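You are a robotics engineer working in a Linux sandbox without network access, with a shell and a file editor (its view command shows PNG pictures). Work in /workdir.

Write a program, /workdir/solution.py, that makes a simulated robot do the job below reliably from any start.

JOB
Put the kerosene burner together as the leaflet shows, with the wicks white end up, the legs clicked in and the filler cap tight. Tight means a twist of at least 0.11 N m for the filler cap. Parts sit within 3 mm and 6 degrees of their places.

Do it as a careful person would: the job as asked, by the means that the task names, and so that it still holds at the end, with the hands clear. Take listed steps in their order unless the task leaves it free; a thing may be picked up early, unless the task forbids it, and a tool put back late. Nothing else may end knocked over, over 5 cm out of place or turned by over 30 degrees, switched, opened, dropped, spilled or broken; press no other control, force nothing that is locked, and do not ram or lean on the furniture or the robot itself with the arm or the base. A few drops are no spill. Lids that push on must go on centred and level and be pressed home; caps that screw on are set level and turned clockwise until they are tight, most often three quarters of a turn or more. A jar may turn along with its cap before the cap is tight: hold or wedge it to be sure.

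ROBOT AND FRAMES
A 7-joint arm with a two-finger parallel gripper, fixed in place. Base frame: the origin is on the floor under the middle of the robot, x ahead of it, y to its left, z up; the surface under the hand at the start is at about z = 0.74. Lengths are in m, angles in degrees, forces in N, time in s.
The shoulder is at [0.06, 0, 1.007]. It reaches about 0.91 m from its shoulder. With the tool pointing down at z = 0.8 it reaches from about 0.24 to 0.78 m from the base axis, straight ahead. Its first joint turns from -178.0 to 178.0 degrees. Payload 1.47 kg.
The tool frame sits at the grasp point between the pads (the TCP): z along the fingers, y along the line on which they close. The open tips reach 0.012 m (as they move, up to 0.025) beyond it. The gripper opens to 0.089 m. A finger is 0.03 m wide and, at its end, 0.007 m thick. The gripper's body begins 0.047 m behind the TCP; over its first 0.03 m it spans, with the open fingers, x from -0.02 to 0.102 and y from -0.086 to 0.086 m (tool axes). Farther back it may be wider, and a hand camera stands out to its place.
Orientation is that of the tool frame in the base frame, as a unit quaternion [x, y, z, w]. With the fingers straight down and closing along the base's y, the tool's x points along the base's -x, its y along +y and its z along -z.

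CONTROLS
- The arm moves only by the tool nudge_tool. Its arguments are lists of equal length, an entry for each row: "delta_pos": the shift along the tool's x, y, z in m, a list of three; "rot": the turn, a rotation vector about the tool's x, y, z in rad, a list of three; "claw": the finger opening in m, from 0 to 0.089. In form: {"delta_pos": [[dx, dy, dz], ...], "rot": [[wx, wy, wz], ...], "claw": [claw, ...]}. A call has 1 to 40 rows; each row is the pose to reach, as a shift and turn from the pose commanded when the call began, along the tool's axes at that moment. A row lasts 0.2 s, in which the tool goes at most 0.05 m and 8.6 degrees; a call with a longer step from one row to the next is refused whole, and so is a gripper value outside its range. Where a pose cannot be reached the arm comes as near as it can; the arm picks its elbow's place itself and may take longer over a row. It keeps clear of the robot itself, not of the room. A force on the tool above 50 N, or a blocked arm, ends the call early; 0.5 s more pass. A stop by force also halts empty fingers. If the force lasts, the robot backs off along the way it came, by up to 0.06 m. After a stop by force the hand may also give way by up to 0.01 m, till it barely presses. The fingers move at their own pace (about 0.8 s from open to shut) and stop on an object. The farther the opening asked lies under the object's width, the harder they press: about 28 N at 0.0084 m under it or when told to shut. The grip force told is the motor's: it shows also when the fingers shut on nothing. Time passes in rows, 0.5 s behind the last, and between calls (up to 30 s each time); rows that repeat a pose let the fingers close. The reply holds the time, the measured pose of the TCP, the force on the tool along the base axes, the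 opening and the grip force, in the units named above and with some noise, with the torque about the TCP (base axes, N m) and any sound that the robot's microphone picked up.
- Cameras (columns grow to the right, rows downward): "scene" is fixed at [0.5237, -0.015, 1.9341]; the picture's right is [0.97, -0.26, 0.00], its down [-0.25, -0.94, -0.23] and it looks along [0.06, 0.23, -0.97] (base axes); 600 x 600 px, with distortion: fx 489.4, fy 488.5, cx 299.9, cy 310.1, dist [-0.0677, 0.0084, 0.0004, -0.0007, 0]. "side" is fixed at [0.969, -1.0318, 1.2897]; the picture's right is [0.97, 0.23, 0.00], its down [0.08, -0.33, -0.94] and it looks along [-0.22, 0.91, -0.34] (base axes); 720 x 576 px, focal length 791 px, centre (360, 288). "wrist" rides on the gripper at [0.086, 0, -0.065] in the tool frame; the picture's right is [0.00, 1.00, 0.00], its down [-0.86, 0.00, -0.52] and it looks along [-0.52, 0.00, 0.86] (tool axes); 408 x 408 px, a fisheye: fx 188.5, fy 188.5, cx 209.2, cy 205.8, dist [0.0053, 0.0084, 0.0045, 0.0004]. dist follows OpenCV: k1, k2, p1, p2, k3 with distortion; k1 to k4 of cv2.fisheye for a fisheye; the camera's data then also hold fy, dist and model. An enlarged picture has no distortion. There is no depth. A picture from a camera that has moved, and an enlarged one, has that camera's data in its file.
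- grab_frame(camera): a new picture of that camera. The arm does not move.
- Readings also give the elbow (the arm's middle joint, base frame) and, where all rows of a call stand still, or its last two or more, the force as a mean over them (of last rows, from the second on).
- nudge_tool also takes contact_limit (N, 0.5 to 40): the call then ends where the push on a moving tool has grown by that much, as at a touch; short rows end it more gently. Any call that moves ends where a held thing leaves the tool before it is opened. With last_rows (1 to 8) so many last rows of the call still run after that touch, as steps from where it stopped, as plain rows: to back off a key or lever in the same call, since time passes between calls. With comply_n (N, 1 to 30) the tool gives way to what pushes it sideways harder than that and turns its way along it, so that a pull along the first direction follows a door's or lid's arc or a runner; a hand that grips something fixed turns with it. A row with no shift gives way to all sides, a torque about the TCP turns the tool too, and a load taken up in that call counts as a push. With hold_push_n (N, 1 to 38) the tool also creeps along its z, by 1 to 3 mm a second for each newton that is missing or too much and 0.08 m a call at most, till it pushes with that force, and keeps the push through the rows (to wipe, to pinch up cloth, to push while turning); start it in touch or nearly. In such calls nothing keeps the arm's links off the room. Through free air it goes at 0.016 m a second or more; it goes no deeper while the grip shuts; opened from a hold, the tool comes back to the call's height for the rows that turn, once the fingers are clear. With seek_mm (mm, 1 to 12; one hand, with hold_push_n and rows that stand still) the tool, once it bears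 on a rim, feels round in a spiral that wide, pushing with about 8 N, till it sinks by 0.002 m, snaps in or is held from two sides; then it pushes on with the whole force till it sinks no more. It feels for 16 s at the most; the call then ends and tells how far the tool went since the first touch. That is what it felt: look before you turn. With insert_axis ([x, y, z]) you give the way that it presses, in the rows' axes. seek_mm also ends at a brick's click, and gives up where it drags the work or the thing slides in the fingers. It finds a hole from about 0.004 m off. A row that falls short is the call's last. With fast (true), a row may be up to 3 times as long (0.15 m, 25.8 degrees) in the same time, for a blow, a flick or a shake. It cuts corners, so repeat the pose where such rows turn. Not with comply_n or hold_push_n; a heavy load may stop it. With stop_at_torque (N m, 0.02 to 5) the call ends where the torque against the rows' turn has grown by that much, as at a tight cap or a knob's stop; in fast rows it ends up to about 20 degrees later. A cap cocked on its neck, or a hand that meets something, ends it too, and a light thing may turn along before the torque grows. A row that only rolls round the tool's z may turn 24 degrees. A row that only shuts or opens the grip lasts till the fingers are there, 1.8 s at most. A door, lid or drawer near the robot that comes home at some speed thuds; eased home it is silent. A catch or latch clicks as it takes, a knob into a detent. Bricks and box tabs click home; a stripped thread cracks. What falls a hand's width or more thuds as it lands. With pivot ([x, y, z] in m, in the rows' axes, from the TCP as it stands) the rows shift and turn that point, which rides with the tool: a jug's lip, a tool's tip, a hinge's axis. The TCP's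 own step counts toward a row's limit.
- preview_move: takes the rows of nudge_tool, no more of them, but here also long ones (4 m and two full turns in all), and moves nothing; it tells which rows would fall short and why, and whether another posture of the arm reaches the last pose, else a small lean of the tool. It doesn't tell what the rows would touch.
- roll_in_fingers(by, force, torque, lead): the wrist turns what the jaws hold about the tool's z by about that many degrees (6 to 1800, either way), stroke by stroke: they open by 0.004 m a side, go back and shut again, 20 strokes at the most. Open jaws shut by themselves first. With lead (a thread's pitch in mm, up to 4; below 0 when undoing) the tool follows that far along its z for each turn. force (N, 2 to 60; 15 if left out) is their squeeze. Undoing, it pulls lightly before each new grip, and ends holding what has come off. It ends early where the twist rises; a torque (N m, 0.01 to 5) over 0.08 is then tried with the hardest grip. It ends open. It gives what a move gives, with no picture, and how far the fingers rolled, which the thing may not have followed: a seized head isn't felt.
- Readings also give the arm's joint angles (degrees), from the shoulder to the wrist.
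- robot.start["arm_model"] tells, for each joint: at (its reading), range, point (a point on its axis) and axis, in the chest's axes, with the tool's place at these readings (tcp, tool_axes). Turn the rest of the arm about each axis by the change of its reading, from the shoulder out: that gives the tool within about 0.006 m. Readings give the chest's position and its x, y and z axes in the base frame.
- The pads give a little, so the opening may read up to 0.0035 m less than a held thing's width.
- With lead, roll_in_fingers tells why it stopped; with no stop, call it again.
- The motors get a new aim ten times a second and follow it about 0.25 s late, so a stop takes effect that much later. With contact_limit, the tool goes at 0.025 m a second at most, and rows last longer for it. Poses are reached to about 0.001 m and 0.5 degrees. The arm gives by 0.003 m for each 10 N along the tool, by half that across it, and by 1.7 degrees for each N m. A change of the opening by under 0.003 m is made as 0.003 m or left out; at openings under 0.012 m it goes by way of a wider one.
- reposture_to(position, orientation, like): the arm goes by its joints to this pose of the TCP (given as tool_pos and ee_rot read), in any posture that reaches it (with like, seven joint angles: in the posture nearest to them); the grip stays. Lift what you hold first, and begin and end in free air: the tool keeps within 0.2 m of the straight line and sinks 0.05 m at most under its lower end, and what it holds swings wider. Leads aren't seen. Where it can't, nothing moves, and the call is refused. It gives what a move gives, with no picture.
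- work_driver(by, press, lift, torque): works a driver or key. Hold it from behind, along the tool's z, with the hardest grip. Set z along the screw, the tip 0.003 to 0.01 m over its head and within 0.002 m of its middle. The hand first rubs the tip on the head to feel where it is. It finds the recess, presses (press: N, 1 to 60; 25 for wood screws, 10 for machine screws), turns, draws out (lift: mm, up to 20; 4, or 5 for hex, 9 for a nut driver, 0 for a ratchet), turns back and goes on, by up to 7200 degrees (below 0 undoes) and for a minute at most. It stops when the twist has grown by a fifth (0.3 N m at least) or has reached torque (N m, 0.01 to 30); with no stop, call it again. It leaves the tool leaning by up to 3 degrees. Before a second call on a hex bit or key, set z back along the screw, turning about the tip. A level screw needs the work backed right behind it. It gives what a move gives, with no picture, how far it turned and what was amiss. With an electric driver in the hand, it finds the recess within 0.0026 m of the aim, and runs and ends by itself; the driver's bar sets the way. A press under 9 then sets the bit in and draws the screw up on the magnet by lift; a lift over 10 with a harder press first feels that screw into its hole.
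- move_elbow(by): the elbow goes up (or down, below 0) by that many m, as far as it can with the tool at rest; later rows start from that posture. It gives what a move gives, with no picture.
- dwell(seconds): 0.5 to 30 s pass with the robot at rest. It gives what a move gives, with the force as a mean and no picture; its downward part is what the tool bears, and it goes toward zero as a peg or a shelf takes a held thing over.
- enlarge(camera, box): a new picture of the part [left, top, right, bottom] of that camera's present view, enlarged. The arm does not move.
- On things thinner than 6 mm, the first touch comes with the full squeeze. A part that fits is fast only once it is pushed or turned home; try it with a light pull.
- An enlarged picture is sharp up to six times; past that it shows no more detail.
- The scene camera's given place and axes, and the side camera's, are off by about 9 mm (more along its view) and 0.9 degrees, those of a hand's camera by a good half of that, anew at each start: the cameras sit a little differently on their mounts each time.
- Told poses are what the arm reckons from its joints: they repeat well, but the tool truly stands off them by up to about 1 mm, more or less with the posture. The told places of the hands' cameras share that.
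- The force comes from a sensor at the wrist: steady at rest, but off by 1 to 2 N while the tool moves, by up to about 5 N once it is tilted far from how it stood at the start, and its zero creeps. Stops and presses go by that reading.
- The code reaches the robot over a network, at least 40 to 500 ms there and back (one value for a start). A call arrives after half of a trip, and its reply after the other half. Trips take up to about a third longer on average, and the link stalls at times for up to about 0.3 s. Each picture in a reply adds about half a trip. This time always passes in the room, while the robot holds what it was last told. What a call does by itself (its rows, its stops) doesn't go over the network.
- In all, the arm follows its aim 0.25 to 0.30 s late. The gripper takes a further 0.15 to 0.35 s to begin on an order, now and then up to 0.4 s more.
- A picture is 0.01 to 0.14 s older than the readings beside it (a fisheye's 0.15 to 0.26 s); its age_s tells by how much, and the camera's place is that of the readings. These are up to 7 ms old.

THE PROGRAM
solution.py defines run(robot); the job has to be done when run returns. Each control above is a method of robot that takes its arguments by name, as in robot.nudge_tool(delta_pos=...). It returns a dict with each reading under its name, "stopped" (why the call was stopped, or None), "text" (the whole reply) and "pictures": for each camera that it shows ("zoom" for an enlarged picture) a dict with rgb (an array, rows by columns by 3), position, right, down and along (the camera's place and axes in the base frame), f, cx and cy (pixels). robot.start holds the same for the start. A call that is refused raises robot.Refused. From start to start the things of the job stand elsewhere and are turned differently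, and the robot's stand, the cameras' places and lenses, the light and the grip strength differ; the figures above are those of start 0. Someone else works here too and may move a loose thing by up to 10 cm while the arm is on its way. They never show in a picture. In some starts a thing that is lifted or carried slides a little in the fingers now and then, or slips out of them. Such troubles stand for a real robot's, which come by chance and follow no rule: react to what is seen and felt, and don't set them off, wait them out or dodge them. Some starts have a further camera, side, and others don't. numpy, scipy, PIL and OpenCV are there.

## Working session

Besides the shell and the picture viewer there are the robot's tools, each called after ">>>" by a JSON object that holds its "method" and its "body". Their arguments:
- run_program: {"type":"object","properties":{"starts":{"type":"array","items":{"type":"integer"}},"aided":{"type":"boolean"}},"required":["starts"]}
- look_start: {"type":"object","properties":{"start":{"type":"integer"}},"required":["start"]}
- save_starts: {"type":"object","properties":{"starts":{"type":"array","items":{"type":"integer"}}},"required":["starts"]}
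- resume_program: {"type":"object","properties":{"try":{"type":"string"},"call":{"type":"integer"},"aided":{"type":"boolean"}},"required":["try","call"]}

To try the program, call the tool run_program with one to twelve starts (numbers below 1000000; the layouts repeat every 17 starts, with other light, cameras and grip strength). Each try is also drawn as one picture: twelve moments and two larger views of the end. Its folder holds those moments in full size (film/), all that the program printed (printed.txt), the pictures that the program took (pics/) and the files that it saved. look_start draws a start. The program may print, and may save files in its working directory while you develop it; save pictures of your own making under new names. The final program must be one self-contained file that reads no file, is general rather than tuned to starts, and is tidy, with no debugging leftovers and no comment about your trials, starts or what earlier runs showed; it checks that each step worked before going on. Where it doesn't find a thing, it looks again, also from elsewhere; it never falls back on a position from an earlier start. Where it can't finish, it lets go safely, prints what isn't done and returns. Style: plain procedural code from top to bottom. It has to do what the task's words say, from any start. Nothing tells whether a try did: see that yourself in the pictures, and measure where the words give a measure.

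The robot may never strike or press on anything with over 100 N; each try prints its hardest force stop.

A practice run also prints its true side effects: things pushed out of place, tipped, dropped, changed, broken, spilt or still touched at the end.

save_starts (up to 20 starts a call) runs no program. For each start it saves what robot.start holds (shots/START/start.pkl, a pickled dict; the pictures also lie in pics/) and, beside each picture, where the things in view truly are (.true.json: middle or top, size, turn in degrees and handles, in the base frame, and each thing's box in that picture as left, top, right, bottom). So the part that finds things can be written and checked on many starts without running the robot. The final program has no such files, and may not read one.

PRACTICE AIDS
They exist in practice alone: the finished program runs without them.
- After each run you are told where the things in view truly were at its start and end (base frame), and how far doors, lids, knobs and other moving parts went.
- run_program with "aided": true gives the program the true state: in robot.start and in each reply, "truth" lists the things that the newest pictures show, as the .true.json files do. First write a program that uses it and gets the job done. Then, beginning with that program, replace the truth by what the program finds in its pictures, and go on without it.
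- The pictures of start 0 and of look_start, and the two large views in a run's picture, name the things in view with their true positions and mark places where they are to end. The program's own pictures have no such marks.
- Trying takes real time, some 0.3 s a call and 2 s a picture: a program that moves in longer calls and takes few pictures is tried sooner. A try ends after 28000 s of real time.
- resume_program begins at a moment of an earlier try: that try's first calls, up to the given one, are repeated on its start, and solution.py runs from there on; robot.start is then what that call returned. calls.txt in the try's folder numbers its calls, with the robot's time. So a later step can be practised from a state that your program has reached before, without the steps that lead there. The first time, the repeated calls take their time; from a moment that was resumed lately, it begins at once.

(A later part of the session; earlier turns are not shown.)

```bash
cd /workdir && cat src/d_motion.py src/e_plan.py
```

```text
# ---------------------------------------------------------------- the arm and the room

OPEN = 0.089
LEAST_SPARE = 0.008


def hand_axes(heading, lean=0.0):
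    """Fingers down and the camera's side towards heading; lean lifts that side."""
    return turn(heading * UP) @ np.diag([1.0, -1.0, -1.0]) @ turn((0, lean, 0))


def heading_of(tool):
    return np.arctan2(tool[0, 1], -tool[1, 1])


def swivel(tool):
    """The hand's heading against the arm's; the last joint takes it up."""
    return wrap(heading_of(tool) - bearing(tool[:3, 3]))


def wrist_of(tool):
    """The middle of the wrist joint in the tool frame, and the way from there to the shoulder."""
    way = tool[:3, :3].T @ (SHOULDER - tool[:3, 3]) + 0.2468 * UP
    offset = 0.076 * np.array([way[0], way[1], 0]) / np.hypot(way[0], way[1])
    return offset - 0.2468 * UP, way - offset


def spare(tool):
    """How much farther the arm could stretch."""
    return 0.649 - np.linalg.norm(wrist_of(tool)[1])


def wrist_bend(tool):
    """How far the hand is bent down or aside against the forearm; below 0 the wrist would have to flip."""
    way = -tool[:3, :3] @ wrist_of(tool)[1]
    length, outwards = np.linalg.norm(way), np.arctan2(way[1], way[0])
    slope = (np.arccos(-way[2] / length) - 12.7 * DEG
             - np.arccos(np.clip((length ** 2 + 0.3513 ** 2 - 0.2977 ** 2) / (2 * length * 0.3513), -1, 1)))
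    x, y, z = tool[:3, 2] @ turn(outwards * UP)
    return -x * np.cos(slope) - z * np.sin(slope) + 0.3 * abs(y)


@lru_cache
def hand_points(opening):
    """Points all over the hand and its camera, in the tool frame."""
    points = []
    for low, high in [*hand_boxes(opening), np.array([(0.025, -0.02, -0.12), (0.104, 0.02, -0.05)])]:
        counts = (high - low) / (0.006 if high[2] > -0.03 else 0.011)
        grid = np.stack(np.meshgrid(*map(np.linspace, low, high, counts.astype(int) + 2)), axis=-1).reshape(-1, 3)
        points.append(grid[((grid == low) | (grid == high)).any(axis=1)])
    return np.concatenate(points)


def body_points(tool, opening):
    """The hand and the wrist as balls: their middles and radii."""
    wrist = wrist_of(tool)[0]
    side = np.cross(UP, wrist) / 0.076 * 0.04
    balls = np.array([-0.18 * UP, -0.24 * UP, wrist + side, wrist - side])
    hand = hand_points(round(opening, 3))
    return carry_points(tool, np.concatenate([hand, balls])), np.repeat([0, 0.05], [len(hand), len(balls)])


def fitted_things():
    return [('tank', S.tank)] + [(kind, S.tank @ seat) for kind, seat in S.fitted]


def things_but(part=None):
    return fitted_things() + [(thing.kind, thing.frame) for thing in S.loose if thing is not part]


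def pillars(things, holder_radius=0.03):
    """Things as upright tubes (x, y, inner radius, outer radius, top), with the holders of wicks and legs."""
    rows = []
    for kind, frame in things:
        for x, y, inner, outer, low, high in SHAPES[kind].drums:
            ends = carry_points(frame, np.linspace((x, y, low), (x, y, high), 1 if tilt_of(frame) < 0.1 else 6)[::-1])
            if tilt_of(frame) < 0.1:
                rows.append((*ends[0, :2], inner, outer, frame[2, 3] + high))
            else:
                rows += [(*end[:2], 0, outer, end[2] + outer * np.sin(tilt_of(frame))) for end in ends]
    holes = [frame for kind, frame in S.homes + things if in_holder(kind, frame)]
    return np.array(rows + [(*frame[:2, 3], 0, holder_radius, S.table + HOLDER_TOP) for frame in holes])


def homes_of(kind):
    """The places from which parts of this kind were taken."""
    return [frame for other, frame in S.homes if other == kind]


def in_holder(kind, frame):
    return SHAPES[kind].foot > 0 and tilt_of(frame) < 0.5 and frame[2, 3] < S.table + HOLDER_TOP


def gaps(points, radii, tubes):
    """The least distance between the balls and each of the tubes."""
    low = points[:, 2] - radii < tubes[:, 4].max() + 0.03
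    if not low.any():
        return np.full(len(tubes), 0.03)
    points, radii = points[low, None], radii[low, None]
    out = np.hypot(points[..., 0] - tubes[:, 0], points[..., 1] - tubes[:, 1])
    aside = np.maximum(out - tubes[:, 3], np.where(tubes[:, 2] > 0, tubes[:, 2] - out, -1))
    above = points[..., 2] - tubes[:, 4]
    gap = np.hypot(np.maximum(aside, 0), np.maximum(above, 0)) + np.minimum(np.maximum(aside, above), 0)
    return (gap - radii).min(axis=0)


def board_gap(points, radii=0.0):
    x, y, z = carry_points(inverse(S.board), points).T
    face = (z * BOARD_BACK - y * BOARD_TOP) / np.hypot(BOARD_BACK, BOARD_TOP)
    return (np.max([abs(x) - BOARD_HALF, face, z - BOARD_TOP], axis=0) - radii).min()


def load_points(tool, load):
    """The hand's points and those of the load (kind, pose in the tool frame), if there is one."""
    points = carry_points(tool, hand_points(0.03))
    return points if load is None else np.concatenate([points, hull_points(load[0], tool @ load[1])])


def overhead(tool, load=None):
    """The same pose at the height at which hand and load pass over everything on the table."""
    tallest = max(S.table + SHAPES['leg'].height, pillars(things_but())[:, 4].max())
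    return raised(tool, tallest + (0.028 if load else 0.02) - load_points(tool, load)[:, 2].min())


def drawn_in(tool, load=None):
    """The pose drawn towards the shoulder till it is within reach and clear of the leaflet."""
    tool = tool.copy()
    while spare(tool) < LEAST_SPARE - 0.001 or board_gap(load_points(tool, load)) < 0.02:
        if np.linalg.norm(tool[:2, 3] - SHOULDER[:2]) < 0.3:
            break
        tool[:2, 3] -= polar(0.004, bearing(tool[:3, 3]))
    return tool


# ---------------------------------------------------------------- moving

def note(reply):
    S.reply = reply
    if 'heard' in reply['text']: say('HEARD', [row for row in reply['text'].split('\n') if row.startswith('heard')])  #DBG
    S.at = pose(reply['tool_pos'], Rotation.from_quat(reply['ee_rot']).as_matrix())


def between(start, goal, share):
    change = turn_vector(start[:3, :3].T @ goal[:3, :3])
    return pose(start[:3, 3] + share * (goal[:3, 3] - start[:3, 3]), start[:3, :3] @ turn(share * change))


def line(start, goal, step=0.045, swing=8 * DEG):
    """Even rows from one pose to another."""
    change = inverse(start) @ goal
    count = int(max(np.linalg.norm(change[:3, 3]) / step, np.linalg.norm(turn_vector(change[:3, :3])) / swing)) + 1
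    return [between(start, goal, (k + 1) / count) for k in range(count)]


def eased(count):
    return (1 - np.cos(np.linspace(0, np.pi, count + 1)[1:])) / 2


def glide(start, goal):
    """Rows from one pose to another that start and end gently."""
    return [between(start, goal, share) for share in eased(len(line(start, goal, 0.022, 5 * DEG)) + 1)]


def follow(path, claw=None, **options):
    """Takes the tool through the poses, one a row; tells whether it was stopped on the way."""
    S.claw = S.claw if claw is None else claw
    path = [row for start, goal in zip([S.aim] + path, path) for row in line(start, goal)]
    for first in range(0, len(path), 40):
        part = path[first:first + 40]
        rows = [inverse(S.aim) @ goal for goal in part]
        note(S.robot.nudge_tool(delta_pos=[row[:3, 3].tolist() for row in rows],
                                rot=[turn_vector(row[:3, :3]).tolist() for row in rows],
                                claw=[float(S.claw)] * len(rows), **options))
        if S.reply['stopped']:
            way = [between(start, goal, share) for start, goal in zip([S.aim] + part, part)
                   for share in np.linspace(0, 1, 20)]
            S.aim = min(way, key=lambda point: np.linalg.norm((point - S.at)[:3] * (0.05, 0.05, 0.05, 1)))
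            if np.linalg.norm(S.aim[:3, 3] - S.at[:3, 3]) > 0.004:
                S.aim = S.at.copy()
            if 'asked' not in S.reply['stopped']: say('STOPPED', S.reply['stopped'][:170])  #DBG
        else:
            S.aim = part[-1]
        if S.load and (S.reply['finger_gap'] < 0.4 * S.way.hold.width or 'left the tool' in str(S.reply['stopped'])):
            kind, S.load = S.load[0], None
            raise Mishap(f'the {NAMES[kind]} slipped out of the fingers')
        if S.reply['stopped']:
            return True
    return False


def go(path, claw=None):
    """Follows a path through free air and comes to rest at its end."""
    if follow(path + path[-1:], claw) or np.linalg.norm((S.at - S.aim)[:3, 3]) > 0.008:
        raise Mishap('the arm did not get where it was sent')


def move(goal, claw=None):
    go(glide(S.aim, goal), claw)


def feel(goal, limit, step=0.004):
    """A slow straight move that ends at a touch; tells whether there was one."""
    return follow(line(S.aim, goal, step, 2 * DEG) + [goal], contact_limit=limit)


def set_fingers(opening):
    follow([S.aim] * 2, opening)


def travel(goal, claw=None):
    """Up, round the shoulder over everything on the table, and down to the goal."""
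    start, end = (max(tool, overhead(tool, S.load), key=lambda frame: frame[2, 3]) for tool in (S.aim, goal))
    if start is not S.aim and S.aim[2, 3] < start[2, 3] - 0.002:
        move(drawn_in(start, S.load) if spare(start) < LEAST_SPARE - 0.001 else start)
    first, last = (np.array([np.linalg.norm(tool[:2, 3] - SHOULDER[:2]), bearing(tool[:3, 3]), tool[2, 3],
                             swivel(tool), *turn_vector(hand_axes(heading_of(tool)).T @ tool[:3, :3])])
                   for tool in (S.aim, end))
    change = last - first
    count = max(np.linalg.norm(change[:3] * (1, max(first[0], last[0]), 1)) / 0.025,
                np.hypot(change[1] + change[3], np.linalg.norm(change[4:])) / (5 * DEG))
    path = []
    for share in eased(int(count) + 2):
        radius, angle, height, spin, *tilt = first + share * change
        place = SHOULDER[:2] + polar(radius, angle)
        path.append(drawn_in(pose((*place, height), hand_axes(angle + spin) @ turn(tilt)), S.load))
    go(path + glide(path[-1], goal), claw)


def jump(goal):
    """Goes by the joints to a pose in free air, elbow up; this also sets the commanded pose anew."""
    like = np.degrees([bearing(goal[:3, 3]), 0, 0, 80 * DEG, 0, 80 * DEG, -swivel(goal)])
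    joints = S.reply['joint angles']
    if abs(joints[2]) < 30:
        like[1::2] = joints[1::2]
    try:
        note(S.robot.reposture_to(position=goal[:3, 3].tolist(), like=like.tolist(),
                                  orientation=Rotation.from_matrix(goal[:3, :3]).as_quat().tolist()))
    except S.robot.Refused as refusal:  #DBG
        say('refused', refusal)  #DBG
        return False  #DBG
    except S.robot.Refused:
        return False
    S.aim = S.at.copy() if S.reply['stopped'] else goal
    return not S.reply['stopped']


def go_above(tool, claw=None):
    """Goes high above a pose and sets the arm's posture anew."""
    above = drawn_in(overhead(tool, S.load), S.load)
    travel(above, claw)
    jump(above)


def unleaned(tool):
    return pose(tool[:3, 3], hand_axes(heading_of(tool)))


def look(points):
    """An enlarged view from the hand camera that takes in the points."""
    lens = S.robot.start['pictures']['wrist']
    local = carry_points(inverse(S.at @ S.camera @ S.mount), points)
    flat = np.clip(local[:, :2] / np.maximum(local[:, 2:], 0.02), -1.3, 1.3)
    half = max(np.ptp(flat, axis=0).max() / 2, 0.19)
    corners = (flat.max(axis=0) + flat.min(axis=0)) / 2 + half * np.array([(-1, -1), (1, -1), (1, 1), (-1, 1)])
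    slope = np.linalg.norm(corners, axis=1, keepdims=True) + 1e-9
    u, v = ((lens['cx'], lens['cy']) + lens['f'] * corners * np.arctan(slope) / slope).T
    box = np.clip([u[0] + u[3], v[0] + v[1], u[1] + u[2], v[2] + v[3]], 0, 2 * len(lens['rgb'])) / 2
    reply = S.robot.enlarge(camera='wrist', box=[int(edge) for edge in box])
    keep_shot(reply)  #DBG
    return view_of(reply['pictures']['zoom'], S.at, S.reply['finger_gap'])


# ---------------------------------------------------------------- choosing a grip
# width: what the fingers read on the part; depth: how far below its top the finger tips go;
# wide, release: how much wider they open to take it and to let it go; wall: radius at which a wall is pinched;
# entry, seat: the height of its foot over the tank's as it meets its place, and when it is home

def handling(width, depth, wide, release, entry, seat, wall=0.0):
    return Bag(width=width, depth=depth, wide=wide, release=release, entry=entry, seat=seat, wall=wall)


HANDLING = {
    'cap': handling(0.0304, 0.011, 0.016, 0.009, 0.078, 0.0715),
    'wick': handling(0.012, 0.021, 0.014, 0.008, 0.090, 0.066),
    'inner': handling(0.048, 0.025, 0.018, 0.010, 0.097, 0.090),
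    'outer': handling(0.0052, 0.022, 0.017, 0.008, 0.090, 0.084, wall=0.0447),
    'spreader': handling(0.014, 0.011, 0.018, 0.010, 0.160, 0.154),
    'jacket': handling(0.0044, 0.0125, 0.018, 0.009, 0.084, 0.078, wall=0.0575),
    'leg': handling(0.0148, 0.040, 0.016, 0.011, 0.075, 0.062),
    'ring': handling(0.006, 0.018, 0.016, 0.011, 0.197, 0.1853),
}
SPINS = np.arange(0, 360, 7.5) * DEG
LEANS = np.arange(0, 56, 5) * DEG


def hold_at(cost, point, heading, lean, width, shift=0.0):
    """A hold whose finger tips' edge runs through a point of the part, shift behind the middle of that edge."""
    axes = hand_axes(heading, lean)
    return Bag(cost=cost, width=width, tool=pose(point + axes @ (shift, 0, -tip_depth(width)), axes))


def fin_holds(cost, lean, radius):
    grip = HANDLING['ring']
    point = np.array([*polar(radius, FINS[0]), SHAPES['ring'].height - grip.depth + 0.0155 * np.sin(lean)])
    return [hold_at(cost + extra, point, FINS[0] + side, lean, grip.width) for side, extra in ((np.pi, 0), (0, 0.5))]


@lru_cache
def sliding_holds():
    """Holds that will do to slide the ring: by a fin's outer end, or across the plate between two fins."""
    fins, found = pillars([('ring', pose())])[1:], []
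    for lean in LEANS:
        cost = lean / (10 * DEG)
        found += fin_holds(cost, lean, 0.09)
        for angle in FINS[0] + np.arange(20, 101, 10) * DEG:
            for side in (90 * DEG, -90 * DEG):
                point = np.array([*polar(0.0924, angle), 0.002 + 0.0155 * np.sin(lean)])
                hold = hold_at(cost + 1, point, angle + side, lean, 0.039)
                points = carry_points(hold.tool, hand_points(0.039 + HANDLING['ring'].wide))
                if gaps(points, np.zeros(len(points)), fins).min() > 0.004:
                    found.append(hold)
    return sorted(found, key=lambda hold: hold.cost)


@lru_cache
def holds(kind):
    """The ways to hold a part, with the tool's pose in the part's frame, cheapest first."""
    grip, found = HANDLING[kind], []
    height = SHAPES[kind].height - grip.depth
    for lean in LEANS:
        cost, shift = lean / (10 * DEG), grip.depth * np.sin(lean) / 2
        if kind == 'ring':
            found += fin_holds(cost, lean, 0.058)
        elif grip.wall:
            corner = 0.0155 * np.sin(lean) * (kind == 'jacket')
            found += [hold_at(cost + 400 * corner, np.array([0, side, height + corner]), 0, lean, grip.width)
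                      for side in (grip.wall, -grip.wall)]
        else:
            shift = min(0.013, lean * 0.03) if kind in ('cap', 'spreader') else shift
            found.append(hold_at(cost, height * UP, 0, lean, grip.width, shift))
    return sorted(found, key=lambda hold: hold.cost)


@lru_cache
def rising_holds(kind):
    """Holds that lean so far that they take a part as it lies, and then stand it up."""
    grip, model, found = HANDLING[kind], SHAPES[kind], []
    depths = {'wick': (0.012, 0.004), 'leg': (0.03, 0.015, 0.045, 0.06)}.get(kind, (0.012, 0.0))
    for lean in np.array([*range(-55, -29, 5), *range(35, 91, 5)]) * DEG:
        cost, way = (abs(lean) / (30 * DEG) - 1.5) ** 2, np.sign(lean)
        if not grip.wall:
            top = np.array([way * min(model.radius - 0.002, 0.012), 0, model.height])
            found += [hold_at(cost + rank / 2, top - depth * UP, 0, lean, grip.width, -0.0155 * way)
                      for rank, depth in enumerate(depths)]
        elif abs(lean) < 56 * DEG:
            found += [hold_at(4 * cost, np.array([0, side, model.height - 0.016]), 0, lean, grip.width, 0.0155 * way)
                      for side in (grip.wall, -grip.wall)]
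    return sorted(found, key=lambda hold: hold.cost)


def spun(kind, frame):
    """The poses that are the same as this one to a part."""
    return [frame @ upright(0, 0, 0, spin) for spin in (np.radians([0, 120, 240]) if kind == 'ring' else SPINS)]


def reach_cost(tools):
    """How awkward the poses are for the arm."""
    slack, twist = min(map(spare, tools)), max(abs(swivel(tool)) for tool in tools)
    if slack < LEAST_SPARE or twist > 160 * DEG or min(map(wrist_bend, tools)) < 0.05:
        return np.inf
    return (twist / (120 * DEG)) ** 2 + max(0, 0.025 - slack) / 0.012 + (max(0, slack - 0.35) / 0.05) ** 2


def crowding_cost(tool, opening, tubes):
    """How near the hand comes to other things; over 30 where it would touch one."""
    points, radii = body_points(tool, opening)
    if (points[:, 2] - radii).min() < S.table + 0.001:
        return np.inf
    gap = np.append(gaps(points, radii, tubes), board_gap(points, radii) - 0.015)
    return (np.maximum(0, 1 - gap / 0.012) ** 2).sum() * 4 + 30 * (gap.min() < 0)


def best_spin(kind, frame, hold, opening, things, lift, bound=np.inf):
    """The cheapest (cost, pose of the part) for the hand to be at a part with this hold, and to lift it."""
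    options = [(reach_cost([part @ hold, raised(part @ hold, lift)]) + 100 * (part @ hold)[2, 1] ** 2, part)
               for part in spun(kind, frame)]
    tubes, best = pillars(things), (np.inf, None)
    for cost, part in sorted(options, key=lambda pair: pair[0]):
        if cost >= min(bound, best[0]):
            break
        eye = Bag(frame=raised(part @ hold, 0.03) @ S.camera, tool=None)
        cost += crowding_cost(part @ hold, opening, tubes)
        cost += 2 * hidden(carry_points(part, circle(SHAPES[kind].radius, 6, z=0.02)), eye, things).mean()
        if cost < best[0]:
            best = cost, part
    return best


def plan_seat(kind, seat, hold, width, bound=np.inf):
    """The cheapest (cost, seat turned about its axis) for a part that is held in this way."""
    tool = S.tank @ seat @ hold
    lift = overhead(tool, (kind, inverse(hold)))[2, 3] - tool[2, 3]
    cost, end = best_spin(kind, S.tank @ seat, hold, width + HANDLING[kind].release, things_but(), lift, bound)
    return cost, seat if end is None else inverse(S.tank) @ end


def plan(part, seat):
    """The cheapest way to take a part and to set it on its seat, or None."""
    best, least, kind = None, 30, part.kind
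    for hold in holds(kind):
        if hold.cost >= least:
            break
        taking, start = best_spin(kind, part.frame, hold.tool, hold.width + HANDLING[kind].wide,
                                  things_but(part), 0.05, least - hold.cost)
        if hold.cost + taking < least:
            putting, end = plan_seat(kind, seat, hold.tool, hold.width, least - hold.cost - taking)
            if hold.cost + taking + putting < least:
                best, least = Bag(hold=hold, start=start, seat=end), hold.cost + taking + putting
    return best


def plan_slide(ring):
    """A way to slide the ring a little over the table so that a fin comes nearer and faces the arm, or None."""
    def remoteness(frame):
        inwards = bearing(frame[:3, 3]) + np.pi
        askew = min(abs(wrap(yaw_of(frame) + fin - inwards)) for fin in FINS)
        return np.linalg.norm(frame[:2, 3] - SHOULDER[:2]) + 0.1 * askew ** 2

    def rim_gap(frame):
        points = carry_points(frame, circle(SHAPES['ring'].radius, 48, z=0.006))
        return min(gaps(points, np.zeros(len(points)), tubes).min(), board_gap(points))

    tubes, inwards = pillars(things_but(ring)), bearing(ring.frame[:3, 3]) + np.pi
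    goals = [pose((*polar(far, inwards + side * DEG), 0)) @ ring.frame @ upright(0, 0, 0, spin * DEG)
             for far in (0.045, 0.03, 0.015, 0) for side in (0, -30, 30) for spin in range(-60, 61, 10)]
    room = min(0.008, rim_gap(ring.frame) - 0.001)
    goals = [goal for goal in goals if remoteness(goal) < remoteness(ring.frame) - 0.02 and rim_gap(goal) > room]
    grips = [(hold, start) for hold in sliding_holds() for start in spun('ring', ring.frame)
             if reach_cost([start @ hold.tool, raised(start @ hold.tool, 0.035)]) < 3]
    for goal in sorted(goals, key=remoteness):
        for hold, start in grips:
            end, opening = goal @ inverse(ring.frame) @ start, hold.width + HANDLING['ring'].wide
            tools = [between(start, end, share) @ hold.tool for share in (0, 0.5, 1)]
            if (reach_cost(tools + [raised(tools[2], 0.035)]) < 3
                    and max(crowding_cost(tool, opening, tubes) for tool in tools) < 10):
                return Bag(hold=hold, start=start, end=end)
    return None


def plan_rising(part):
    """The cheapest way to take a fallen part and to stand it where one of its kind stood, or None."""
    kind, model, things = part.kind, SHAPES[part.kind], things_but(part)
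    opening, tubes = HANDLING[kind].width + HANDLING[kind].release + 0.002, pillars(things)
    homes, ends = homes_of(kind), [part.frame]
    if not model.foot:
        homes.append(upright(*carry_points(part.frame, model.height / 2 * UP)[:2], S.table))
        ends.append(part.frame @ pose(model.height * UP, turn((np.pi, 0, 0))))
    homes = [home for home in homes if all(apart(home, frame) > model.radius + min(SHAPES[other].radius, 0.122) + 0.003
                                           for other, frame in things)]
    best, least = None, 30
    for hold in rising_holds(kind):
        taking = []
        for start in [frame for end in ends for frame in spun(kind, end)[::2]]:
            tool = start @ hold.tool
            cost = hold.cost + 4 * tool[2, 1] ** 2 + reach_cost([tool, raised(tool, 0.05)])
            if cost < least and tool[2, 2] < 0 and abs(tool[2, 1]) < (0.1 if model.foot else 0.75):
                taking.append((cost + crowding_cost(tool, opening, tubes), start))
        cost, start = min(taking, key=lambda pair: pair[0], default=(np.inf, None))
        for home in homes if cost < least else ():
            putting, end = best_spin(kind, home, hold.tool, opening, things, 0.05, least - cost)
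            if cost + putting < least:
                best, least = Bag(hold=hold, start=start, end=end, opening=opening), cost + putting
    say('rising', least, best and [round(np.arcsin(best.hold.tool[2, 0]) / DEG)] + [(round(swivel(frame @ best.hold.tool) / DEG), round(spare(frame @ best.hold.tool), 3)) for frame in (best.start, best.end)])  #DBG
    return best


def free_spots(tubes):
    """Places on the table amid the known things, those with the most room round them first."""
    places = np.array([frame[:2, 3] for _, frame in S.homes + things_but()], np.float32)
    border = cv2.convexHull(places)
    grid = lattice(*map(np.arange, places.min(axis=0), places.max(axis=0), (0.035, 0.035)), S.table, 0, 0, 0)[:, :3]
    return sorted((spot for spot in grid if cv2.pointPolygonTest(border, tuple(spot[:2]), False) > 0),
                  key=lambda spot: -min(gaps(spot[None], np.zeros(1), tubes).min(), board_gap(spot[None])))


def plan_laying(part):
    """A way to take a fallen part from above and to lay it where there is room to stand it up, or None."""
    kind, model, grip, axis = part.kind, SHAPES[part.kind], HANDLING[part.kind], part.frame[:3, 2]
    tubes, tips = pillars(things_but(part), 0.023), -min(model.radius - 0.002, 0.012)
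    level = pose(carry_points(part.frame, model.height / 2 * UP),
                 turn(np.arctan2(axis[1], axis[0]) * UP) @ turn((0, -np.arcsin(axis[2]), 0)))
    grips = [hold_at(5 * abs(share), np.array([share * model.height, 0, tips]), heading, 0, grip.width)
             for share in (0, -0.15, 0.15, -0.3, 0.3) for heading in (0, np.pi) if not grip.wall]
    grips += [hold_at(2, np.array([0, aside, tips]), heading, 0, model.height)
              for aside in (0, -0.009, 0.009) for heading in (90 * DEG, -90 * DEG) if kind == 'wick']

    def cost(hold, frame):
        tool = frame @ hold.tool
        return hold.cost + reach_cost([tool, raised(tool, 0.05)]) + crowding_cost(tool, hold.width + 0.01, tubes)

    hold = min(grips, key=lambda hold: cost(hold, level), default=None)
    if hold is None or cost(hold, level) > 30:
        return None
    for spot in free_spots(tubes)[:8]:
        for side in (180, 120, -120, 60, -60, 0):
            laid = upright(*(spot + model.radius * UP), bearing(spot) + side * DEG)
            end = laid @ inverse(level) @ part.frame
            points = hull_points(kind, end)
            if (gaps(points, np.zeros(len(points)), tubes).min() > 0.01 and cost(hold, laid) < 10
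                    and plan_rising(Bag(kind=kind, frame=end))):
                hold.tool = inverse(part.frame) @ level @ hold.tool
                return Bag(hold=hold, start=part.frame, end=end, opening=hold.width + 0.01)
    return None


def seats():
    """The parts and their poses on the tank, in the leaflet's order."""
    sockets = sorted(SOCKETS, key=lambda xy: -np.linalg.norm(carry_points(S.tank, (*xy, 0)) - SHOULDER))
    places = ([('cap', NECK)] + [('wick', hole) for hole in HOLES]
              + [(kind, (0, 0)) for kind in ('inner', 'outer', 'spreader', 'jacket')]
              + [('leg', socket) for socket in sockets] + [('ring', (0, 0))])
    return [(kind, upright(*place, HANDLING[kind].seat)) for kind, place in places]
```

```bash
cd /workdir && cat src/f_find.py
```

```text
# ---------------------------------------------------------------- finding things

SURE, VERY_SURE = 0.48, 0.62  # the share of a thing's edges that must agree with a picture


def table_middle():
    camera = S.robot.start['pictures']['scene']
    return camera['position'] + camera['along'] * (TABLE_HEIGHT - camera['position'][2]) / camera['along'][2]


def park(side):
    """Takes the arm out of the scene camera's view, to the easier (0) or the other (1) side of the table."""
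    if S.tank is not None:
        follow(glide(S.aim, drawn_in(max(S.aim, overhead(S.aim), key=lambda tool: tool[2, 3]))))
    middle = bearing(table_middle())
    angles = sorted([middle + 80 * DEG, middle - 80 * DEG], key=abs)
    for angle in angles[side:] + angles[:side] + [middle]:
        if jump(pose((*(SHOULDER[:2] + polar(0.32, angle)), TABLE_HEIGHT + 0.36), hand_axes(angle))):
            return


def missing():
    """How many parts of each kind are not on the burner yet."""
    return {kind: count - [other for other, _ in S.fitted].count(kind) for kind, count in COUNTS.items()}


def on_burner(part):
    return part.frame[2, 3] > S.table + 0.04 and apart(part.frame, S.tank) < 0.12


def in_range(frame):
    return 0.27 < np.linalg.norm(frame[:2, 3] - SHOULDER[:2]) < 1.1


def survey(side=0):
    """Takes the rough places of the tank, the leaflet and the loose parts from the scene camera."""
    park(side)
    size = len(S.robot.start['pictures']['scene']['rgb'])
    tile = size // 2 + 10
    tiles = [S.robot.enlarge(camera='scene', box=[x, y, x + tile, y + tile])['pictures']['zoom']
             for x in (0, size - tile) for y in (0, size - tile)]
    S.overview = view = view_of(stitch(tiles))
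    keep_scene(view)  #DBG
    view.frame = S.scene_error @ view.frame
    yaws = yaw_of(S.tank) + np.arange(-45, 46, 3) * DEG if S.fitted else None
    tank, board, things = read_overview(view, table_middle(), missing(), yaws)
    view.maps = {}
    if tank is None:
        raise Mishap('the kerosene tank is not in sight')
    if not S.fitted or apart(tank, S.tank) > 0.015:
        S.tank = tank
    S.board = board
    S.loose = [*filter(on_burner, S.loose), *(Bag(kind=kind, frame=frame) for kind, frame in things if in_range(frame))]
    say('survey', [(t.kind, t.frame[:2, 3].round(3).tolist()) for t in S.loose], 'tank', S.tank[:2, 3].round(3))  #DBG


def around(middle, radius, height=0.0):
    return np.concatenate([circle(radius, 12, *middle[:2], S.table + z) for z in (0, height)])


def fit_from_afar(view, tank):
    """Fits the tank in a view whose camera may sit nearer or farther than it is told."""
    sight_line = view.frame[:3, 3] - carry_points(tank, 0.075 * UP)
    shifts = lattice(*[np.arange(-14, 14.1, 1.4) / 1000] * 2, np.arange(-16, 17, 4) / 1000, 0, 0, 0)
    shifts[:, :3] = shifts[:, :3] * (1, 1, 0) + shifts[:, 2:3] * sight_line / np.linalg.norm(sight_line)
    spins = lattice(*[(-0.001, 0, 0.001)] * 3, 0, 0, np.arange(-10, 10.1, 1) * DEG)
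    fits = [locate(view, 'tank', start, spins, freedom=(0.01, 0.01, 0.01, 0.02, 0.02, 0.2), doubt=0)
            for start in search(view, 'tank', tank, shifts, (), pose(tank[:3, 3]), 0.0)]
    return max(fits, key=lambda pair: pair[1], default=(tank, 0.0))


def learn_camera():
    """Looks at the tank from several sides to find both it and the hand camera exactly."""
    rough, first, views, tanks = S.tank, None, [], []
    stances = [(0, 0, 0.21), (-40, 0, 0.15), (-150, -20, 0.19), (-90, 0, 0.16), (0, 30, 0.2), (60, -25, 0.19),
               (110, 0, 0.16)]
    for spin, lean, height in stances * 2:
        axes = hand_axes(bearing(S.tank[:3, 3]) + spin * DEG, lean * DEG)
        goal = drawn_in(pose((*(S.tank[:2, 3] - 0.02 * axes[:2, 0]), S.table + height), axes))
        if first is None:
            jump(goal)
        travel(goal, OPEN)
        for radius in (0.125, 0.22) if views else (0.2,):
            view = look(around(S.tank[:3, 3], radius, 0.06))
            S.hand_tint = table_tint(view)[:2] if S.hand_tint is None else S.hand_tint
            yaws = yaw_of(S.tank) + np.arange(-9, 10, 3) * DEG * (1 if radius < 0.21 else 4)
            frame = scan(view, SHAPES['tank'], S.tank[:3, 3], radius - 0.08, yaws=yaws)[0][1]
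            frame, support = fit_from_afar(view, frame)
            record('cal', view, [('tank', frame)], support)  #DBG
            if support > SURE:
                break
        else:
            continue
        first = frame if first is None else first
        if views and apart(frame, S.tank) > 0.03:
            views, tanks = [], []
        views.append(view)
        tanks.append(frame)
        S.tank = upright(*frame[:2, 3], S.table, yaw_of(frame))
        if len(views) == len(stances):
            break
    if len(views) < 4:
        raise Mishap('the hand camera does not show the kerosene tank')
    mount, tank, supports = calibrate(views, tanks)
    say('mount', (mount[:3, 3] * 1e3).round(1), tank[:3, 3].round(4), np.round(supports, 2))  #DBG
    if np.median(supports) < 0.6:
        raise Mishap('the views of the kerosene tank do not agree')
    S.mount, S.tank, S.table = mount, tank, tank[2, 3]
    error = (tank if apart(tank, first) < 0.02 else first)[:2, 3] - rough[:2, 3]
    S.scene_error = pose((*error, 0)) @ S.scene_error
    S.overview.frame = S.scene_error @ S.overview.told
    for frame in [S.board] + [thing.frame for thing in S.loose]:
        frame[:3, 3] += (*error, S.table - rough[2, 3])


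def floor_of(kind, frame):
    """The height under which a part is hidden in its holder."""
    return S.table + HOLDER_TOP - 0.001 if in_holder(kind, frame) else 0.0


def open_ground(view, things=()):
    """The pixels that show neither the fingers, nor the burner, nor the given things."""
    covers = [hull_points(kind, frame) for kind, frame in [*fitted_things(), *things]]
    if view.tool is None:
        covers.append(board_points(S.board))
    else:
        covers += [carry_points(view.tool, np.stack(np.meshgrid(*zip(low, high)), axis=-1).reshape(-1, 3))
                   for low, high in hand_boxes(view.opening)[:-1]]
    return 1 - np.max([silhouette(view, points) for points in covers], axis=0)


def find_standing(view, kind, middle, span, count, sure=SURE):
    """Up to count poses at which a hand camera's view shows a part of this kind standing on the table."""
    others = [(other, frame) for other, frame in things_but() if other != kind or frame[2, 3] > S.table + 0.03]
    found = []
    for score, frame in scan(view, SHAPES[kind], middle, span, count + 2, open_ground(view)):
        if score > 0.35 * SHAPES[kind].enough and apart(frame, S.tank) > 0.11 + SHAPES[kind].radius:
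            found.append(locate(view, kind, frame, NEARBY, others, floor=floor_of(kind, frame), doubt=0))
    say('  find', kind, [round(float(support), 2) for _, support in found], quiet=True)  #DBG
    frames = []
    for frame, support in sorted(found, key=lambda pair: -pair[1]):
        if support > sure and all(apart(frame, other) > 0.025 for other in frames):
            frames.append(upright(*frame[:2, 3], S.table + SHAPES[kind].foot, yaw_of(frame)))
    return frames[:count]


def find_leaning(view, kind):
    """The pose, in a list, of a rod that was taken but has dropped back and leans in its hole."""
    homes = homes_of(kind)
    if not SHAPES[kind].foot or len(homes) + missing()[kind] <= COUNTS[kind]:
        return []
    frame, support = fit_leaning(view, kind, homes[-1], [thing for thing in things_but() if thing[0] != kind])
    say('  leaning', kind, support, tilt_of(frame) / DEG)  #DBG
    return [frame] if support > VERY_SURE and tilt_of(frame) * SHAPES[kind].height > 0.012 else []


def look_around(part):
    """Renews the places of the loose parts near this one; gives those of its own kind that were seen."""
    middle = part.frame[:3, 3]
    view = look(around(middle, 0.11 + SHAPES[part.kind].radius / 2, SHAPES[part.kind].height))
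    seen = []
    for kind, count in missing().items():
        old = [thing for thing in S.loose if thing.kind == kind]
        if kind == part.kind or any(apart(thing.frame, part.frame) < 0.22 for thing in old):
            centre = middle if kind == part.kind else np.mean([thing.frame[:3, 3] for thing in old], axis=0)
            frames = find_leaning(view, kind) if kind == part.kind else []
            frames += find_standing(view, kind, centre, 0.15, count - len(frames))
            new = [Bag(kind=kind, frame=frame) for frame in frames]
            kept = [thing for thing in old if all(apart(thing.frame, other.frame) > 0.02 for other in new)]
            S.loose = [thing for thing in S.loose if thing.kind != kind] + (new + kept)[:count]
            seen += new
    record('wide ' + part.kind, view, [(thing.kind, thing.frame) for thing in seen])  #DBG
    return [thing for thing in seen if thing.kind == part.kind]


def search_table():
    """Looks the table over with the hand camera for standing parts that the scene camera does not show."""
    stops = [(0.76, side) for side in range(-54, 55, 18)] + [(0.48, side) for side in range(56, -57, -28)]
    for radius, side in stops:
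        kinds = [thing.kind for thing in S.loose]
        lacking = {kind: count for kind, count in missing().items() if count > kinds.count(kind)}
        if not lacking:
            return
        heading = bearing(table_middle()) + side * DEG
        spot = np.array([*(SHOULDER[:2] + polar(radius, heading)), S.table])
        travel(drawn_in(raised(overhead(pose(spot, hand_axes(heading))), 0.04)), OPEN)
        view = look(around(spot, 0.18, 0.07))
        for kind, count in lacking.items():
            for frame in find_standing(view, kind, spot, 0.18, count, VERY_SURE):
                if all(apart(frame, thing.frame) > 0.025 for thing in S.loose):
                    S.loose.append(Bag(kind=kind, frame=frame))
        record('sweep', view, [(thing.kind, thing.frame) for thing in S.loose])  #DBG


def look_closely(part):
    """Measures a loose part from just above; tells whether it is still there."""
    view = look(hull_points(part.kind, part.frame))
    frame, support = locate(view, part.kind, part.frame, NEARBY, things_but(part), basis=pose(part.frame[:3, 3]),
                            floor=floor_of(part.kind, part.frame))
    record('near ' + part.kind, view, [(part.kind, frame)], support, (frame - part.frame)[:3, 3] * 1e3)  #DBG
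    if support > SURE:
        part.frame = slid(part.frame, frame)
    return support > (VERY_SURE if SHAPES[part.kind].foot else SURE)


def find_fallen(kind):
    """Seeks a part that has fallen over in the overview, and measures it from both sides with the hand camera."""
    model, others = LYING[kind], things_but()
    free = open_ground(S.overview, [thing for thing in others if thing[0] == 'ring'])
    for score, rough in scan(S.overview, model, S.tank[:2, 3], 0.75, 3, free):
        say('lying?', kind, score, rough[:2, 3].round(3).tolist())  #DBG
        if score < 0.62 or not in_range(rough):
            continue
        views = []
        for side in (90 * DEG, -90 * DEG):
            spin = np.clip(wrap(yaw_of(rough) + side - bearing(rough[:3, 3])), -140 * DEG, 140 * DEG)
            go_above(pose(rough[:3, 3], hand_axes(bearing(rough[:3, 3]) + spin)), OPEN)
            views.append(look(around(rough[:3, 3], SHAPES[kind].height / 2 + 0.05, 2 * model.radius)))
            if len(views) == 1:
                rough = scan(views[0], coarse(model, 0.0015), rough[:3, 3], 0.05, 1, open_ground(views[0]))[0][1]
                record('lying1 ' + kind, views[0], [], rough[:2, 3].round(3).tolist())  #DBG
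        frame, support = fit_lying(views, kind, rough, others)
        record('lying2 ' + kind, views[1], [(kind, frame)], support, tilt_of(frame) / DEG)  #DBG
        if support > 0.33:
            return Bag(kind=kind, frame=frame)
    raise Mishap(f'the {NAMES[kind]} was not found')


def find_tank(view, others=()):
    """Renews the tank's place from a view; tells whether the view shows it."""
    others = [*things_but()[1:], *others]
    changes = lattice(*[np.arange(-9, 9.1, 1) / 1000] * 2, 0, 0, 0, np.arange(-6, 6.1, 1.5) * DEG)
    frame, support = fit([view], 'tank', S.tank, others, (0.002, 0.002, 0.0003, 0.001, 0.001, 0.02))
    if support < 0.7:
        frame, support = locate(view, 'tank', frame, changes, others)
    if support < SURE:
        yaws = yaw_of(S.tank) + np.arange(-45, 46, 3) * DEG
        rough = scan(view, SHAPES['tank'], S.tank[:3, 3], 0.12, yaws=yaws)[0][1]
        frame, support = locate(view, 'tank', rough, changes, others)
    S.note = f'tank {support:.2f} {((frame - S.tank)[:2, 3] * 1e3).round(1)} {wrap(yaw_of(frame) - yaw_of(S.tank)) / DEG:.1f}'  #DBG
    if support > SURE:
        S.tank = upright(*frame[:2, 3], S.table, yaw_of(frame))
    return support > SURE


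def measure_load(view):
    """Renews how a wide part sits in the fingers, in which it may have slid or sagged."""
    kind = S.load[0]
    frame = S.at @ S.way.grip
    basis = upright(*carry_points(S.at, (tip_depth(view.opening) - 0.008) * UP), heading_of(S.at))
    slides, shifts = np.arange(-HANDLING[kind].depth, 0.001, 0.0007), np.arange(-2, 2.1, 0.5) / 1000
    sags = np.arange(-3, 3.1, 1) * DEG, np.arange(-8, 8.1, 1) * DEG * (2 if kind == 'ring' else 1)
    changes = [lattice(shifts, shifts, slides, 0, 0, 0), lattice(0, shifts[2:7:2], slides, *sags, 0)]
    if HANDLING[kind].wall:
        changes.append(lattice(0, shifts[2:7:2], (-0.0014, 0), *sags, np.arange(-10, 10.1, 1.25) * DEG))
    changes, swing = np.concatenate(changes), 0.05 if HANDLING[kind].wall else 0.02 if kind == 'ring' else 1e-4
    freedom = (0.001, 0.001, 0.002, 0.01, 0.01, swing)
    best, support = locate(view, kind, frame, changes, things_but(), freedom, basis, doubt=0.1)
    change = inverse(basis) @ best @ inverse(frame) @ basis  #DBG
    S.note += f' load {support:.2f} {(change[:3, 3] * 1e3).round(1)} {(turn_vector(change[:3, :3]) / DEG).round(1)}'  #DBG
    if support > 0.4:
        S.load = kind, inverse(S.at) @ best


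def find_on_seat(kind, seat):
    """The pose of a part that was let go on its seat, or None if it is not seen there."""
    grip, frame = HANDLING[kind], S.tank @ seat
    view = look(hull_points(kind, frame))
    nearby = np.arange(-6, 6.1, 1) / 1000
    changes = lattice(nearby, nearby, np.arange(0, grip.entry - seat[2, 3] + 0.002, 0.002), 0, 0, 0)
    found, support = locate(view, kind, frame, changes, things_but(), (0.002, 0.002, 0.002, 0.03, 0.03, 0.01),
                            floor=S.table + grip.entry if SHAPES[kind].foot else 0.0, doubt=0.15)
    record('seat ' + kind, view, [(kind, found)], support, (found - frame)[:3, 3] * 1e3, tilt_of(found) / DEG)  #DBG
    return found if support > 0.4 else None
```

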